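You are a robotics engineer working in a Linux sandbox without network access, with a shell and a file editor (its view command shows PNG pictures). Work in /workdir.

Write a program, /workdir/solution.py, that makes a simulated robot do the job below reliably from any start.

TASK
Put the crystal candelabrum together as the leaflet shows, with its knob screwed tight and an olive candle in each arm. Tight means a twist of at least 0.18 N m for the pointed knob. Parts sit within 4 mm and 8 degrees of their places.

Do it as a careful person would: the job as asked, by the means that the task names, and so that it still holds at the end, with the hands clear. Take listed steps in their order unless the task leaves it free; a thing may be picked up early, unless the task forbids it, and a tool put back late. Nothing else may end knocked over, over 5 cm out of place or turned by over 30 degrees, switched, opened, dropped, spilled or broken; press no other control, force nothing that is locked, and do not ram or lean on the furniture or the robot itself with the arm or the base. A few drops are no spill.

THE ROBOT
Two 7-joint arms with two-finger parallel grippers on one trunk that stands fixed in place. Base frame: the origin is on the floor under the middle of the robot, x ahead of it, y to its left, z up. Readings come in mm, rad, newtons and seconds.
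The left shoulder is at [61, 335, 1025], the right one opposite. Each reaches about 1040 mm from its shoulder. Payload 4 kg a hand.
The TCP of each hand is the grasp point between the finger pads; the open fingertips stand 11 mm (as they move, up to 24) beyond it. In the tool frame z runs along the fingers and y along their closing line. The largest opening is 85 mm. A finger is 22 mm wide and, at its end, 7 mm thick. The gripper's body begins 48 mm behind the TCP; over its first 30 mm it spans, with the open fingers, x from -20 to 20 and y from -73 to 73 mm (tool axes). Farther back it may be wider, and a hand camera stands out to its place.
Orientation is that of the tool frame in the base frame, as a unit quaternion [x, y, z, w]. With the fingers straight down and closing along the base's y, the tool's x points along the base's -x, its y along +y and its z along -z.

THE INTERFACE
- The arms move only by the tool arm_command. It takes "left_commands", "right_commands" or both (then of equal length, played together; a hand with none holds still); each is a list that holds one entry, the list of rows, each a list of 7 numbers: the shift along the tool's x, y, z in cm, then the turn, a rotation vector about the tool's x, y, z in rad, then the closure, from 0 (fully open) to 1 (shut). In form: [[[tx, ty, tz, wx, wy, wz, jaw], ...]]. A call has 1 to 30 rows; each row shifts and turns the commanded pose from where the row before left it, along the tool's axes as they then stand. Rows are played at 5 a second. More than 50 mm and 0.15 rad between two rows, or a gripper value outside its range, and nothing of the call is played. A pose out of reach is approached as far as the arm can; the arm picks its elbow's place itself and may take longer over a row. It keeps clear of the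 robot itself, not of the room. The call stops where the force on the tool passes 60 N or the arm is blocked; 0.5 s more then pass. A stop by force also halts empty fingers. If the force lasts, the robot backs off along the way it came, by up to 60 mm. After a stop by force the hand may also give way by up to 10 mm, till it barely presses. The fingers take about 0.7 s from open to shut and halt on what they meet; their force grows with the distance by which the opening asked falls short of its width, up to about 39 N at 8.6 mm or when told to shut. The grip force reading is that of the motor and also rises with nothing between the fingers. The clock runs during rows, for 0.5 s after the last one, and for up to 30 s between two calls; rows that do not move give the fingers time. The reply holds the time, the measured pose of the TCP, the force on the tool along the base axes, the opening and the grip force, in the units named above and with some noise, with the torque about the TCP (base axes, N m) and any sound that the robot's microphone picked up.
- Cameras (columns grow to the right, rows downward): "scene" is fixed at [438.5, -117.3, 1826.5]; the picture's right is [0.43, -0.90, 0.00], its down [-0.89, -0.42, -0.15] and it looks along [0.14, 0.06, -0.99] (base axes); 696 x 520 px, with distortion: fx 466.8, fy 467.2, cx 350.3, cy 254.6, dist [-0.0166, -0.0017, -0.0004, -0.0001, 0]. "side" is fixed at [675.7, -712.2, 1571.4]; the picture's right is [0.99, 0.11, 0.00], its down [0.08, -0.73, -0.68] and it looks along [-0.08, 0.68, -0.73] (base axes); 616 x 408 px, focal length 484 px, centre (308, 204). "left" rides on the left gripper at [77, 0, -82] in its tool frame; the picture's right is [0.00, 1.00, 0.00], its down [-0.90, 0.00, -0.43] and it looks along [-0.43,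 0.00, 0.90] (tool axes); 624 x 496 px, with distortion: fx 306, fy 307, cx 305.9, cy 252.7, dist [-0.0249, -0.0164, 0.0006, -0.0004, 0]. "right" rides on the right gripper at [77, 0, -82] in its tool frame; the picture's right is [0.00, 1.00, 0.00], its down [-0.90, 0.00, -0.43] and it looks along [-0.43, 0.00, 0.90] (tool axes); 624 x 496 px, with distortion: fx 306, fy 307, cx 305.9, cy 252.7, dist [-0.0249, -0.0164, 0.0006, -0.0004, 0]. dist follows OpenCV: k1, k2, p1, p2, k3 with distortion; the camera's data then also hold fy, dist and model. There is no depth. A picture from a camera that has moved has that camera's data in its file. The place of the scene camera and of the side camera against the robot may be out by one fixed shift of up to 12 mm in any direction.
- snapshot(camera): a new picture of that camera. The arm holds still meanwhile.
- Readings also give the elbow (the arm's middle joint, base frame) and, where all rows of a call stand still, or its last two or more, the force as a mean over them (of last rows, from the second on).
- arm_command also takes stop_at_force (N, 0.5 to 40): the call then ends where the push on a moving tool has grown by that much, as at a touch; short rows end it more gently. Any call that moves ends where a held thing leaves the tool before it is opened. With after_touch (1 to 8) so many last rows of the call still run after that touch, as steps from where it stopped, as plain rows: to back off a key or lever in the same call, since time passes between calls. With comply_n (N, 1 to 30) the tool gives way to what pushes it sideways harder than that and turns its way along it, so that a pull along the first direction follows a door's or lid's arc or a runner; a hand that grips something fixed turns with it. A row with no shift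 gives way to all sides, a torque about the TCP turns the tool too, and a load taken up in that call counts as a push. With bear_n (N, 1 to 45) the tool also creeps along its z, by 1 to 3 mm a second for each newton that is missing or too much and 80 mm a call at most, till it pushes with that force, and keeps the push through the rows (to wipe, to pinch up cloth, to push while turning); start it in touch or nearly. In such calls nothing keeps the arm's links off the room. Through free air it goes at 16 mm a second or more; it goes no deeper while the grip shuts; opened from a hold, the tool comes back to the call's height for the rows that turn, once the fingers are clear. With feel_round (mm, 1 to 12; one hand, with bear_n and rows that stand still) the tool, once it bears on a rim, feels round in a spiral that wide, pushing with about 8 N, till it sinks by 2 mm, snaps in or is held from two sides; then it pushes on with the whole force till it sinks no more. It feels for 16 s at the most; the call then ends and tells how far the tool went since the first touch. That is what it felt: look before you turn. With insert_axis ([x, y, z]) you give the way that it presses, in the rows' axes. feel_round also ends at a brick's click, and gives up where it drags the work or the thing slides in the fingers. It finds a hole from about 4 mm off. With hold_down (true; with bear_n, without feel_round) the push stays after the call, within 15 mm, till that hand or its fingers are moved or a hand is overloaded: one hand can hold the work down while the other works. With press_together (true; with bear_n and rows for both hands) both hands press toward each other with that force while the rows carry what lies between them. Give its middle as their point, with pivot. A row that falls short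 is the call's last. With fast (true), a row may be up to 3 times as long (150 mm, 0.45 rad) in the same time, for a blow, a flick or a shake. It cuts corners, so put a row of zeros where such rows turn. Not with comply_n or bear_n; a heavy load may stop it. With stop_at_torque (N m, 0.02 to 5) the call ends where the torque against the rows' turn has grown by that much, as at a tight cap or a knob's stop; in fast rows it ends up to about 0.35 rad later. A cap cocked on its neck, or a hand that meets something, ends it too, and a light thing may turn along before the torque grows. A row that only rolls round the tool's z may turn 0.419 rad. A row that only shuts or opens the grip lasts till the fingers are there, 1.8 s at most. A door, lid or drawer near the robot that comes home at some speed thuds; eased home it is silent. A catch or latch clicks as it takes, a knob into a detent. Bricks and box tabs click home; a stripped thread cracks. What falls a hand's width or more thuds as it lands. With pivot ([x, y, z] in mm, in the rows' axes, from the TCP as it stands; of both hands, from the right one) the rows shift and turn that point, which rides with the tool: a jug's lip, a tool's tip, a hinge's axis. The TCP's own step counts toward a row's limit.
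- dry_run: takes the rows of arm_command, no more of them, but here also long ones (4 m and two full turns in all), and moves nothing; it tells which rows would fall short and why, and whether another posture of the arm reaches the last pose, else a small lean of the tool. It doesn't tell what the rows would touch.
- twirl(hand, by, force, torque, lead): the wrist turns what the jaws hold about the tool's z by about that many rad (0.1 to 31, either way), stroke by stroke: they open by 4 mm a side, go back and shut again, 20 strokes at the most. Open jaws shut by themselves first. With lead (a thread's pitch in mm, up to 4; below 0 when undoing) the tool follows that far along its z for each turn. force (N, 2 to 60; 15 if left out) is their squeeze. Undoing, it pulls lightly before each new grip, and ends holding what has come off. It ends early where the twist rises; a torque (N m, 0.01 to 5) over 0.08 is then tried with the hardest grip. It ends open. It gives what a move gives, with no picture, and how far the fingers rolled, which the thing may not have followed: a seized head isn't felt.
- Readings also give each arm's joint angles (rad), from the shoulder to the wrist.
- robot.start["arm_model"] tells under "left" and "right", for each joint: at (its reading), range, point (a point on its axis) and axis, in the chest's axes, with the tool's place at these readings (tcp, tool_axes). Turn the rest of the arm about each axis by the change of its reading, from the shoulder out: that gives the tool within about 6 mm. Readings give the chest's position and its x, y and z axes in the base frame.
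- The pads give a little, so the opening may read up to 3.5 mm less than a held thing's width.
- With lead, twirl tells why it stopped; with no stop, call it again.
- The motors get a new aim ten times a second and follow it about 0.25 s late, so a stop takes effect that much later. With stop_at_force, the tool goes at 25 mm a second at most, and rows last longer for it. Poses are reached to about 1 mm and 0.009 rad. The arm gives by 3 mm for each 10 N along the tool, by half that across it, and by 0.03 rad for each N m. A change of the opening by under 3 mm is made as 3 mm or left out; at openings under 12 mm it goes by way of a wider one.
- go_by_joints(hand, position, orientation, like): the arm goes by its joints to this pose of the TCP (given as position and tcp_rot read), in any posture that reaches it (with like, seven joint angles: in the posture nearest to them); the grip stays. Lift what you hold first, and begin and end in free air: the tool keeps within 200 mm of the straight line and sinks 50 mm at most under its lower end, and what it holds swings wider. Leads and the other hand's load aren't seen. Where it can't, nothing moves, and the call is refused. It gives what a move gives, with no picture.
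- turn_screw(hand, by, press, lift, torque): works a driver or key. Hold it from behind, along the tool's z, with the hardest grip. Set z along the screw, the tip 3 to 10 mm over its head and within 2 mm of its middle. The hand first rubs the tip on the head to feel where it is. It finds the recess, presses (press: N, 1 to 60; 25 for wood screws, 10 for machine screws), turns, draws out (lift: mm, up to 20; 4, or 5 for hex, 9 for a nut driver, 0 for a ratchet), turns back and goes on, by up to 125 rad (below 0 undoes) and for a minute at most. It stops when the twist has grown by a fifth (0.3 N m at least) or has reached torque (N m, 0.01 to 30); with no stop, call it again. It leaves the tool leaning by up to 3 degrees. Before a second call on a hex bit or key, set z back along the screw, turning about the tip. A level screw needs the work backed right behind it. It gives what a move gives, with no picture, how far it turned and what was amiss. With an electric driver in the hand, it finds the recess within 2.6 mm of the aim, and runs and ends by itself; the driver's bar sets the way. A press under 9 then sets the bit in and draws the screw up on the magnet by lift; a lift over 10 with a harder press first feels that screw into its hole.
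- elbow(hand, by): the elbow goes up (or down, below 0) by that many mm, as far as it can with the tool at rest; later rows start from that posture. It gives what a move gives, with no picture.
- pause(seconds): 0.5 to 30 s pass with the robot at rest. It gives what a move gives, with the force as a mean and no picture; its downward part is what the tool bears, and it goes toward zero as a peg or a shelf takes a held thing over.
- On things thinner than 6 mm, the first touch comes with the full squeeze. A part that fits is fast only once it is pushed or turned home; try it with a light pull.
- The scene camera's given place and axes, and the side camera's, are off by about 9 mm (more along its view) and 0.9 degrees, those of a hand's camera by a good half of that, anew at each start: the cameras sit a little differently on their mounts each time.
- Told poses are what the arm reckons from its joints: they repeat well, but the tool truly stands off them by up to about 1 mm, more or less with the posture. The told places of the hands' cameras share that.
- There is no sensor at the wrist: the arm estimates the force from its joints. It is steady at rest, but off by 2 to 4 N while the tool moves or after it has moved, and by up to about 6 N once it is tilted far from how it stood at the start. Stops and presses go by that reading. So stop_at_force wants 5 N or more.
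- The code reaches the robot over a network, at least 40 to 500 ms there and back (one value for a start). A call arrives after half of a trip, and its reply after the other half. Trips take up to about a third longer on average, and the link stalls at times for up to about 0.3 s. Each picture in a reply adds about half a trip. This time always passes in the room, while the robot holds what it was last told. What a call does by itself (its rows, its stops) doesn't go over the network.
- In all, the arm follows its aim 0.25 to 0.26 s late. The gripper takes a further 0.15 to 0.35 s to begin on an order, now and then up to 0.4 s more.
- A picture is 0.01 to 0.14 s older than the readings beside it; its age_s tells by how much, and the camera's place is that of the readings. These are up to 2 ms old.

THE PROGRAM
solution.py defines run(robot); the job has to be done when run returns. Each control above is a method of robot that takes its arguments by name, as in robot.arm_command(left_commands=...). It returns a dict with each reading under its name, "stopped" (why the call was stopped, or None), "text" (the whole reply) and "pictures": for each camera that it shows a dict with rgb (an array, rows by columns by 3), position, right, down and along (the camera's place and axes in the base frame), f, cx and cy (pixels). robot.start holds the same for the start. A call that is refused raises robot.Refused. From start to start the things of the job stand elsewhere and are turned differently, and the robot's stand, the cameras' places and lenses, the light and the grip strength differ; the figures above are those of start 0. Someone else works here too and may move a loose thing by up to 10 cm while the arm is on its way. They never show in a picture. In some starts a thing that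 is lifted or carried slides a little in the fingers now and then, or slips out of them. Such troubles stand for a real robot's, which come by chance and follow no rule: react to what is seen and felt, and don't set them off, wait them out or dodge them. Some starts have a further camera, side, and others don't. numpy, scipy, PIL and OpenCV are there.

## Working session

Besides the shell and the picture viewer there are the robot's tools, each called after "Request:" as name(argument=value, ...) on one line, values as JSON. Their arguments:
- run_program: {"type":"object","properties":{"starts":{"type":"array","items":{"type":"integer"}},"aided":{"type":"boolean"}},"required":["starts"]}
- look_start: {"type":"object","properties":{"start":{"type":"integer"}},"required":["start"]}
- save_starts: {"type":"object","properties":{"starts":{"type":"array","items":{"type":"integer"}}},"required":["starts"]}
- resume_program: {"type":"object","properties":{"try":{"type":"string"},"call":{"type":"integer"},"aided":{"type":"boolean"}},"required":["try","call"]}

Start 0 reads:
time: 0.0
left_position: [439.6, 134.1, 1041.9]
left_tcp_rot: [0.0, 1.0, 0.0, 0.0]
left_force: [0.0, 0.0, 0.0]
left_wrist_torque: [0.0, 0.0, 0.0]
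left_finger_gap: 85.3
left_gripper_force: 0.0
left_joint angles: [0.131, 0.335, -0.482, 1.508, 0.157, 1.337, 2.517]
left_elbow: [196.0, 318.1, 1423.0]
right_position: [432.1, -156.3, 1067.7]
right_tcp_rot: [0.0, 1.0, 0.0, 0.0]
right_force: [0.0, 0.0, 0.0]
right_wrist_torque: [0.0, 0.0, 0.0]
right_finger_gap: 85.3
right_gripper_force: 0.0
right_joint angles: [-0.113, 0.332, -0.764, 1.487, 0.23, 1.415, 2.482]
right_elbow: [191.0, -352.0, 1424.0]
chest position: [-0.1, -0.0, 1024.9]
chest axes: [[1.0, 0.0, 0.0], [0.0, 1.0, 0.0], [0.0, 0.0, 1.0]]
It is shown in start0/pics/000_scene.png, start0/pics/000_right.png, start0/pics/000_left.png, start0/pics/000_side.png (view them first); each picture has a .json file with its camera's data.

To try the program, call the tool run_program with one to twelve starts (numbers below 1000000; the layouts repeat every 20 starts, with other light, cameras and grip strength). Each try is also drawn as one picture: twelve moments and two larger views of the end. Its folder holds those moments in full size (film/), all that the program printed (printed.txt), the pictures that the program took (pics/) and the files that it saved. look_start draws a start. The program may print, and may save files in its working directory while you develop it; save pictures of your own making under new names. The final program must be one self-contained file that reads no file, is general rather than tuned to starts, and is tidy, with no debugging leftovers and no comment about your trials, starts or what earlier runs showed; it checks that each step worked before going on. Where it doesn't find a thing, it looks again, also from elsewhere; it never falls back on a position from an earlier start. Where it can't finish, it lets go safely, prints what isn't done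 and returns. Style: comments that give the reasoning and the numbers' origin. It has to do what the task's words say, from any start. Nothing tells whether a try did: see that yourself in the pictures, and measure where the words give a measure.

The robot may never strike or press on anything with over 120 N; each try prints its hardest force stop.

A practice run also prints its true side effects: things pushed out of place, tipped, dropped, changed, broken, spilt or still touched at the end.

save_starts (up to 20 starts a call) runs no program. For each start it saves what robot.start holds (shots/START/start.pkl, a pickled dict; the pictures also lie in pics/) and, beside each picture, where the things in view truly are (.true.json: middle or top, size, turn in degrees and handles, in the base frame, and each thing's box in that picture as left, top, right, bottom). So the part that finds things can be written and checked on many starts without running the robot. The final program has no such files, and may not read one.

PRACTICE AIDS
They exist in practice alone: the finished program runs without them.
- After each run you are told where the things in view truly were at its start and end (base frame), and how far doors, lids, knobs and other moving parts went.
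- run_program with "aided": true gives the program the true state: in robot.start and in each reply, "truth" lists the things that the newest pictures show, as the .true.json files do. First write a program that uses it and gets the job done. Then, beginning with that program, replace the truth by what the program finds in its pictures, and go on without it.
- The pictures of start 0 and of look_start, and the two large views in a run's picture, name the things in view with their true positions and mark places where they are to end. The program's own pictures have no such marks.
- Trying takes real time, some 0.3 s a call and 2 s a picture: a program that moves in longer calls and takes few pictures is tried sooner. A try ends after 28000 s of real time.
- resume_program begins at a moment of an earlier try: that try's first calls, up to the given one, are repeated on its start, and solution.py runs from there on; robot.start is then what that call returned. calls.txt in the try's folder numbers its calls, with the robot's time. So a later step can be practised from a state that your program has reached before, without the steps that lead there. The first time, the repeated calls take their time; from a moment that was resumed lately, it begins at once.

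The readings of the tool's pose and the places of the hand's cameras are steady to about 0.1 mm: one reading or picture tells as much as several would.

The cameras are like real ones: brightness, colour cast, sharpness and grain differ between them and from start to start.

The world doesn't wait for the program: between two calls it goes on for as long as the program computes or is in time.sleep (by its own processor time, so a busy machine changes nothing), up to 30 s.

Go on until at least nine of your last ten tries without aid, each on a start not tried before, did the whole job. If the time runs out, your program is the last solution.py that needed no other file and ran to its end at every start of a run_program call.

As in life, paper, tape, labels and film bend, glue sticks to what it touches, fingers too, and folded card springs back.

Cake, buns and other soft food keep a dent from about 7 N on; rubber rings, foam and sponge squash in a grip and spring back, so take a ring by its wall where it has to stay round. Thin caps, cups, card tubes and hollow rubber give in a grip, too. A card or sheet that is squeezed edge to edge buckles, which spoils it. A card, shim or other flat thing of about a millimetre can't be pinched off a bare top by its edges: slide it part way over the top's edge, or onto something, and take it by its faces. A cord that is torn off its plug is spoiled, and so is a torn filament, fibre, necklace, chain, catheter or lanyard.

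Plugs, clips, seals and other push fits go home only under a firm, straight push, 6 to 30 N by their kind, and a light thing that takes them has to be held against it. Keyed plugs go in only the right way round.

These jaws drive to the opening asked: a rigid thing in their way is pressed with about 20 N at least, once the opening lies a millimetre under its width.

```bash
cd /workdir; ls -laR . | head -60; nproc; free -g; python3 -c "import numpy, scipy, cv2, PIL; print(numpy.__version__, scipy.__version__, cv2.__version__, PIL.__version__)"
```

```text
.:
total 16
drwxr-xr-x  4 agent agent 4096 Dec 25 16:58 .
drwxr-xr-x 22 root  root  4096 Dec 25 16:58 ..
drwxr-xr-x  2 agent agent 4096 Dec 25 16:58 pics
drwxr-xr-x  3 agent agent 4096 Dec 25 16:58 start0

./pics:
total 8
drwxr-xr-x 2 agent agent 4096 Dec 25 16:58 .
drwxr-xr-x 4 agent agent 4096 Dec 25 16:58 ..

./start0:
total 12
drwxr-xr-x 3 agent agent 4096 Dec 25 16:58 .
drwxr-xr-x 4 agent agent 4096 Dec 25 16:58 ..
drwxr-xr-x 2 agent agent 4096 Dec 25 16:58 pics

./start0/pics:
total 1640
drwxr-xr-x 2 agent agent   4096 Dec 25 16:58 .
drwxr-xr-x 3 agent agent   4096 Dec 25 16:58 ..
-rw-r--r-- 1 agent agent    274 Jan  1  1970 000_left.json
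-rw-r--r-- 1 agent agent 366189 Jan  1  1970 000_left.png
-rw-r--r-- 1 agent agent    274 Jan  1  1970 000_right.json
-rw-r--r-- 1 agent agent 369428 Jan  1  1970 000_right.png
-rw-r--r-- 1 agent agent    277 Jan  1  1970 000_scene.json
-rw-r--r-- 1 agent agent 539014 Jan  1  1970 000_scene.png
-rw-r--r-- 1 agent agent    195 Jan  1  1970 000_side.json
-rw-r--r-- 1 agent agent 369322 Jan  1  1970 000_side.png
2
               total        used        free      shared  buff/cache   available
Mem:               3           0           3           0           0           3
Swap:              0           0           0
2.3.5 1.16.1 4.12.0 12.3.0
```

View /workdir/start0/pics/000_scene.png

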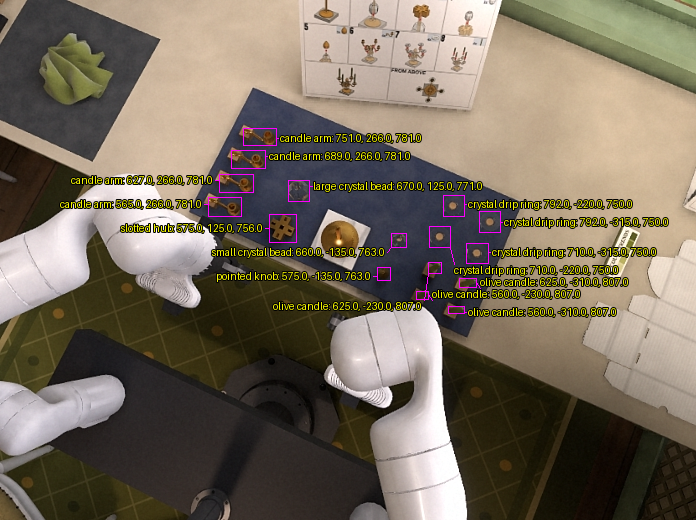

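View /workdir/start0/pics/000_right.png

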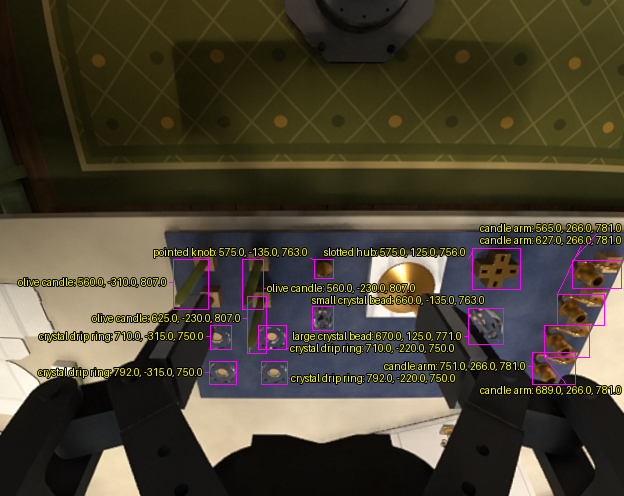

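View /workdir/start0/pics/000_left.png

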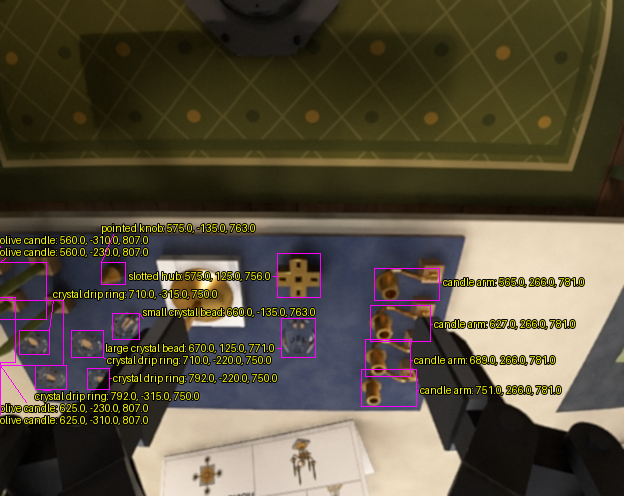

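View /workdir/start0/pics/000_side.png

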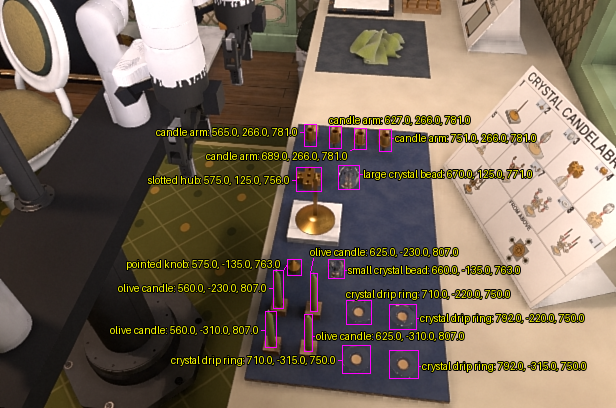

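Request:
save_starts(starts=[0,1,2,3,4,5,6,7,8,9,10,11,12,13,14,15,16,17,18,19])

```text
shots/0: start.pkl, pics/000_scene.true.json, pics/000_right.true.json, pics/000_left.true.json, pics/000_side.true.json
shots/1: start.pkl, pics/000_scene.true.json, pics/000_right.true.json, pics/000_left.true.json, pics/000_side.true.json
shots/2: start.pkl, pics/000_scene.true.json, pics/000_right.true.json, pics/000_left.true.json, pics/000_side.true.json
shots/3: start.pkl, pics/000_scene.true.json, pics/000_right.true.json, pics/000_left.true.json, pics/000_side.true.json
shots/4: start.pkl, pics/000_scene.true.json, pics/000_right.true.json, pics/000_left.true.json, pics/000_side.true.json
shots/5: start.pkl, pics/000_scene.true.json, pics/000_right.true.json, pics/000_left.true.json, pics/000_side.true.json
shots/6: start.pkl, pics/000_scene.true.json, pics/000_right.true.json, pics/000_left.true.json, pics/000_side.true.json
shots/7: start.pkl, pics/000_scene.true.json, pics/000_right.true.json, pics/000_left.true.json, pics/000_side.true.json
shots/8: start.pkl, pics/000_scene.true.json, pics/000_right.true.json, pics/000_left.true.json, pics/000_side.true.json
shots/9: start.pkl, pics/000_scene.true.json, pics/000_right.true.json, pics/000_left.true.json, pics/000_side.true.json
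shots/10: start.pkl, pics/000_scene.true.json, pics/000_right.true.json, pics/000_left.true.json, pics/000_side.true.json
shots/11: start.pkl, pics/000_scene.true.json, pics/000_right.true.json, pics/000_left.true.json, pics/000_side.true.json
shots/12: start.pkl, pics/000_scene.true.json, pics/000_right.true.json, pics/000_left.true.json, pics/000_side.true.json
shots/13: start.pkl, pics/000_scene.true.json, pics/000_right.true.json, pics/000_left.true.json, pics/000_side.true.json
shots/14: start.pkl, pics/000_scene.true.json, pics/000_right.true.json, pics/000_left.true.json, pics/000_side.true.json
shots/15: start.pkl, pics/000_scene.true.json, pics/000_right.true.json, pics/000_left.true.json, pics/000_side.true.json
shots/16: start.pkl, pics/000_scene.true.json, pics/000_right.true.json, pics/000_left.true.json, pics/000_side.true.json
shots/17: start.pkl, pics/000_scene.true.json, pics/000_right.true.json, pics/000_left.true.json, pics/000_side.true.json
shots/18: start.pkl, pics/000_scene.true.json, pics/000_right.true.json, pics/000_left.true.json, pics/000_side.true.json
shots/19: start.pkl, pics/000_scene.true.json, pics/000_right.true.json, pics/000_left.true.json, pics/000_side.true.json
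```

```bash
cd /workdir; cat start0/pics/*.json; ls -R shots | head -40
```

```text
{"position": [362.8, 134.9, 1123.8], "right": [-0.0001, 1.0, 0.0007], "down": [0.9032, -0.0002, 0.4293], "along": [0.4293, 0.0006, -0.9032], "f": 306.0, "cx": 305.9, "cy": 252.7, "fy": 307.0, "dist": [-0.0249, -0.0164, 0.0006, -0.0004, 0], "model": "radial", "age_s": 0.031}{"position": [355.3, -155.9, 1149.0], "right": [-0.0004, 1.0, 0.0001], "down": [0.9031, 0.0004, 0.4294], "along": [0.4294, 0.0002, -0.9031], "f": 306.0, "cx": 305.9, "cy": 252.7, "fy": 307.0, "dist": [-0.0249, -0.0164, 0.0006, -0.0004, 0], "model": "radial", "age_s": 0.023}{"position": [438.5, -117.3, 1826.5], "right": [0.4276, -0.9039, 0.0], "down": [-0.8937, -0.4228, -0.1502], "along": [0.1358, 0.0642, -0.9887], "f": 466.8, "cx": 350.3, "cy": 254.6, "fy": 467.2, "dist": [-0.0166, -0.0017, -0.0004, -0.0001, 0], "model": "radial", "age_s": 0.02}{"position": [675.7, -712.2, 1571.4], "right": [0.9936, 0.1133, 0.0], "down": [0.083, -0.7273, -0.6812], "along": [-0.0772, 0.6769, -0.7321], "f": 484.4, "cx": 308.0, "cy": 204.0, "age_s": 0.025}shots:
0
1
10
11
12
13
14
15
16
17
18
19
2
3
4
5
6
7
8
9

shots/0:
pics
start.pkl

shots/0/pics:
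000_left.json
000_left.png
000_left.true.json
000_right.json
000_right.png
000_right.true.json
000_scene.json
000_scene.png
000_scene.true.json
000_side.json
000_side.png
000_side.true.json
```

```bash
cd /workdir; cat shots/0/pics/000_scene.true.json; echo; python3 -c "
import pickle
s=pickle.load(open('shots/0/start.pkl','rb'))
for k,v in s.items():
    if k=='pictures':
        for c,p in v.items(): print(c,{a:(b if a!='rgb' else b.shape) for a,b in p.items()})
    else: print(k,':',v)
"
```

```text
{"time_s": 0.0, "things": [{"name": "large crystal bead", "centre": [670.0, 125.0, 771.0], "size": [48.0, 48.0, 52.0], "yaw": -90.0, "tilt": 0, "foot_top_z": [745.0, 797.0], "box": [288, 180, 309, 201]}, {"name": "small crystal bead", "centre": [660.0, -135.0, 763.0], "size": [33.0, 33.0, 36.0], "yaw": -90.0, "tilt": 0, "foot_top_z": [745.0, 781.0], "box": [391, 233, 406, 247]}, {"name": "slotted hub", "centre": [575.0, 125.0, 756.0], "size": [58.0, 58.0, 22.0], "yaw": -90.0, "tilt": 0, "foot_top_z": [745.0, 767.0], "box": [269, 214, 296, 242]}, {"name": "candle arm", "centre": [751.0, 266.0, 781.0], "size": [86.0, 30.0, 71.0], "yaw": -90.0, "tilt": 3, "foot_top_z": [744.0, 818.0], "box": [243, 128, 276, 145]}, {"name": "candle arm", "centre": [689.0, 266.0, 781.0], "size": [86.0, 30.0, 71.0], "yaw": -90.0, "tilt": 3, "foot_top_z": [744.0, 818.0], "box": [231, 150, 265, 168]}, {"name": "candle arm", "centre": [627.0, 266.0, 781.0], "size": [86.0, 30.0, 71.0], "yaw": -90.0, "tilt": 3, "foot_top_z": [744.0, 818.0], "box": [219, 174, 253, 192]}, {"name": "candle arm", "centre": [565.0, 266.0, 781.0], "size": [86.0, 30.0, 71.0], "yaw": -90.0, "tilt": 3, "foot_top_z": [744.0, 818.0], "box": [208, 197, 241, 216]}, {"name": "crystal drip ring", "centre": [710.0, -220.0, 750.0],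 "size": [48.0, 48.0, 10.0], "yaw": -90.0, "tilt": 0, "foot_top_z": [745.0, 755.0], "box": [429, 226, 450, 247]}, {"name": "crystal drip ring", "centre": [710.0, -315.0, 750.0], "size": [48.0, 48.0, 10.0], "yaw": -90.0, "tilt": 0, "foot_top_z": [745.0, 755.0], "box": [466, 243, 488, 263]}, {"name": "crystal drip ring", "centre": [792.0, -220.0, 750.0], "size": [48.0, 48.0, 10.0], "yaw": -90.0, "tilt": 0, "foot_top_z": [745.0, 755.0], "box": [443, 195, 464, 216]}, {"name": "crystal drip ring", "centre": [792.0, -315.0, 750.0], "size": [48.0, 48.0, 10.0], "yaw": -90.0, "tilt": 0, "foot_top_z": [745.0, 755.0], "box": [479, 211, 500, 232]}, {"name": "olive candle", "centre": [560.0, -230.0, 807.0], "size": [13.0, 13.0, 125.0], "yaw": -90.0, "tilt": 0, "foot_top_z": [745.0, 870.0], "box": [416, 291, 428, 299]}, {"name": "olive candle", "centre": [560.0, -310.0, 807.0], "size": [13.0, 13.0, 125.0], "yaw": -90.0, "tilt": 0, "foot_top_z": [745.0, 870.0], "box": [448, 306, 464, 313]}, {"name": "olive candle", "centre": [625.0, -230.0, 807.0], "size": [13.0, 13.0, 125.0], "yaw": -90.0, "tilt": 0, "foot_top_z": [745.0, 870.0], "box": [428, 262, 441, 273]}, {"name": "olive candle", "centre": [625.0, -310.0, 807.0], "size": [13.0, 13.0, 125.0], "yaw": -90.0, "tilt": 0, "foot_top_z": [745.0, 870.0], "box": [459, 278, 476, 287]}, {"name": "pointed knob", "centre": [575.0, -135.0, 763.0], "size": [27.0, 27.0, 36.0], "yaw": -90.0, "tilt": 0, "foot_top_z": [745.0, 781.0], "box": [377, 267, 390, 280]}]}
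stopped : None
text : time: 0.0
left_position: [439.6, 134.1, 1041.9]
left_tcp_rot: [0.0, 1.0, 0.0, 0.0]
left_force: [0.0, 0.0, 0.0]
left_wrist_torque: [0.0, 0.0, 0.0]
left_finger_gap: 85.3
left_gripper_force: 0.0
left_joint angles: [0.131, 0.335, -0.482, 1.508, 0.157, 1.337, 2.517]
left_elbow: [196.0, 318.1, 1423.0]
right_position: [432.1, -156.3, 1067.7]
right_tcp_rot: [0.0, 1.0, 0.0, 0.0]
right_force: [0.0, 0.0, 0.0]
right_wrist_torque: [0.0, 0.0, 0.0]
right_finger_gap: 85.3
right_gripper_force: 0.0
right_joint angles: [-0.113, 0.332, -0.764, 1.487, 0.23, 1.415, 2.482]
right_elbow: [191.0, -352.0, 1424.0]
chest position: [-0.1, -0.0, 1024.9]
chest axes: [[1.0, 0.0, 0.0], [0.0, 1.0, 0.0], [0.0, 0.0, 1.0]]
time : 0.0
left_position : [439.6, 134.1, 1041.9]
left_tcp_rot : [0.0, 1.0, 0.0, 0.0]
left_force : [0.0, 0.0, 0.0]
left_wrist_torque : [0.0, 0.0, 0.0]
left_finger_gap : 85.3
left_gripper_force : 0.0
left_joint angles : [0.131, 0.335, -0.482, 1.508, 0.157, 1.337, 2.517]
left_elbow : [196.0, 318.1, 1423.0]
right_position : [432.1, -156.3, 1067.7]
right_tcp_rot : [0.0, 1.0, 0.0, 0.0]
right_force : [0.0, 0.0, 0.0]
right_wrist_torque : [0.0, 0.0, 0.0]
right_finger_gap : 85.3
right_gripper_force : 0.0
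right_joint angles : [-0.113, 0.332, -0.764, 1.487, 0.23, 1.415, 2.482]
right_elbow : [191.0, -352.0, 1424.0]
chest position : [-0.1, -0.0, 1024.9]
chest axes : [[1.0, 0.0, 0.0], [0.0, 1.0, 0.0], [0.0, 0.0, 1.0]]
scene {'position': array([ 438.5, -117.3, 1826.5]), 'right': array([ 0.4276, -0.9039,  0.    ]), 'down': array([-0.8937, -0.4228, -0.1502]), 'along': array([ 0.1358,  0.0642, -0.9887]), 'f': 466.8, 'cx': 350.3, 'cy': 254.6, 'fy': 467.2, 'dist': array([-0.0166, -0.0017, -0.0004, -0.0001,  0.    ]), 'model': 'radial', 'age_s': 0.02, 'rgb': (520, 696, 3)}
right {'position': array([ 355.3, -155.9, 1149. ]), 'right': array([-4.e-04,  1.e+00,  1.e-04]), 'down': array([9.031e-01, 4.000e-04, 4.294e-01]), 'along': array([ 4.294e-01,  2.000e-04, -9.031e-01]), 'f': 306.0, 'cx': 305.9, 'cy': 252.7, 'fy': 307.0, 'dist': array([-0.0249, -0.0164,  0.0006, -0.0004,  0.    ]), 'model': 'radial', 'age_s': 0.023, 'rgb': (496, 624, 3)}
left {'position': array([ 362.8,  134.9, 1123.8]), 'right': array([-1.e-04,  1.e+00,  7.e-04]), 'down': array([ 9.032e-01, -2.000e-04,  4.293e-01]), 'along': array([ 4.293e-01,  6.000e-04, -9.032e-01]), 'f': 306.0, 'cx': 305.9, 'cy': 252.7, 'fy': 307.0, 'dist': array([-0.0249, -0.0164,  0.0006, -0.0004,  0.    ]), 'model': 'radial', 'age_s': 0.031, 'rgb': (496, 624, 3)}
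side {'position': array([ 675.7, -712.2, 1571.4]), 'right': array([0.9936, 0.1133, 0.    ]), 'down': array([ 0.083 , -0.7273, -0.6812]), 'along': array([-0.0772,  0.6769, -0.7321]), 'f': 484.4, 'cx': 308.0, 'cy': 204.0, 'age_s': 0.025, 'rgb': (408, 616, 3)}
arm_model : {'left': {'at': [0.13055, 0.3358, -0.48101, 1.50709, 0.15743, 1.33762, 2.51659], 'range': [[-3.05433, 3.05433], [-2.19911, 2.19911], [-3.05433, 3.05433], [0.03491, 2.53073], [-3.05433, 3.05433], [-2.04204, 2.04204], [-3.05433, 3.05433]], 'point': [[60.0, 330.0, -128.4], [60.7, 335.3, 0.0], [130.3, 332.6, 198.6], [195.5, 318.4, 398.2], [356.4, 194.5, 351.0], [439.9, 134.0, 326.4], [439.8, 133.9, 159.0]], 'axis': [[0.0, 0.0, -1.0], [0.1302, 0.9915, 0.0], [0.3267, -0.0429, 0.9441], [0.5485, 0.8222, -0.1525], [0.7889, -0.5692, -0.2315], [0.5851, 0.8109, 0.0001], [-0.0003, 0.0003, -1.0]], 'slides': [False, False, False, False, False, False, False], 'tcp': [439.7, 134.0, 16.9], 'tool_axes': [[-1.0, 0.0, 0.0003], [0.0, 1.0, 0.0003], [-0.0003, 0.0003, -1.0]]}, 'right': {'at': [-0.11327, 0.33074, -0.76463, 1.4872, 0.22986, 1.41616, 2.48203], 'range': [[-3.05433, 3.05433], [-2.19911, 2.19911], [-3.05433, 3.05433], [0.03491, 2.53073], [-3.05433, 3.05433], [-2.04204, 2.04204], [-3.05433, 3.05433]], 'point': [[60.0, -330.0, -128.4], [59.4, -335.3, 0.0], [126.6, -349.4, 199.0], [190.8, -352.1, 399.4], [349.9, -220.8, 368.6], [432.5, -156.6, 352.2], [432.4, -156.5, 184.8]], 'axis': [[0.0, 0.0, 1.0], [0.113, 0.9936, 0.0], [-0.3227, 0.0367, -0.9458], [-0.569, 0.791, 0.2249], [-0.7807, -0.6055, 0.1546], [-0.6129, 0.7902, -0.0002], [0.0003, 0.0004, 1.0]], 'slides': [False, False, False, False, False, False, False], 'tcp': [432.3, -156.5, 42.7], 'tool_axes': [[-1.0, -0.0002, 0.0003], [-0.0002, 1.0, -0.0004], [-0.0003, -0.0004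, -1.0]]}}
```

```bash
cd /workdir; mkdir -p my; cat > my/mont.py <<'E'
import sys, cv2, numpy as np
def mont(files,out,cols,scale=1.0,crop=None):
    ims=[]
    for f in files:
        im=cv2.imread(f)
        if im is None: continue
        if crop: im=im[crop[1]:crop[3],crop[0]:crop[2]]
        im=cv2.resize(im,None,fx=scale,fy=scale,interpolation=cv2.INTER_AREA if scale<1 else cv2.INTER_CUBIC)
        cv2.putText(im,f[-28:],(3,14),0,0.45,(0,255,255),1)
        ims.append(im)
    h=max(i.shape[0] for i in ims); w=max(i.shape[1] for i in ims)
    rows=(len(ims)+cols-1)//cols
    M=np.zeros((rows*h,cols*w,3),np.uint8)
    for k,i in enumerate(ims):
        M[k//cols*h:k//cols*h+i.shape[0],k%cols*w:k%cols*w+i.shape[1]]=i
    cv2.imwrite(out,M)
if __name__=='__main__':
    mont(sys.argv[4:],sys.argv[1],int(sys.argv[2]),float(sys.argv[3]))
E
python3 my/mont.py my/a.png 3 0.9 shots/{0,1,2,3,4,5,6,7,8}/pics/000_scene.png;python3 my/mont.py my/b.png 4 0.7 shots/{9,10,11,12,13,14,15,16,17,18,19}/pics/000_scene.png
```

```text
(no output)
```

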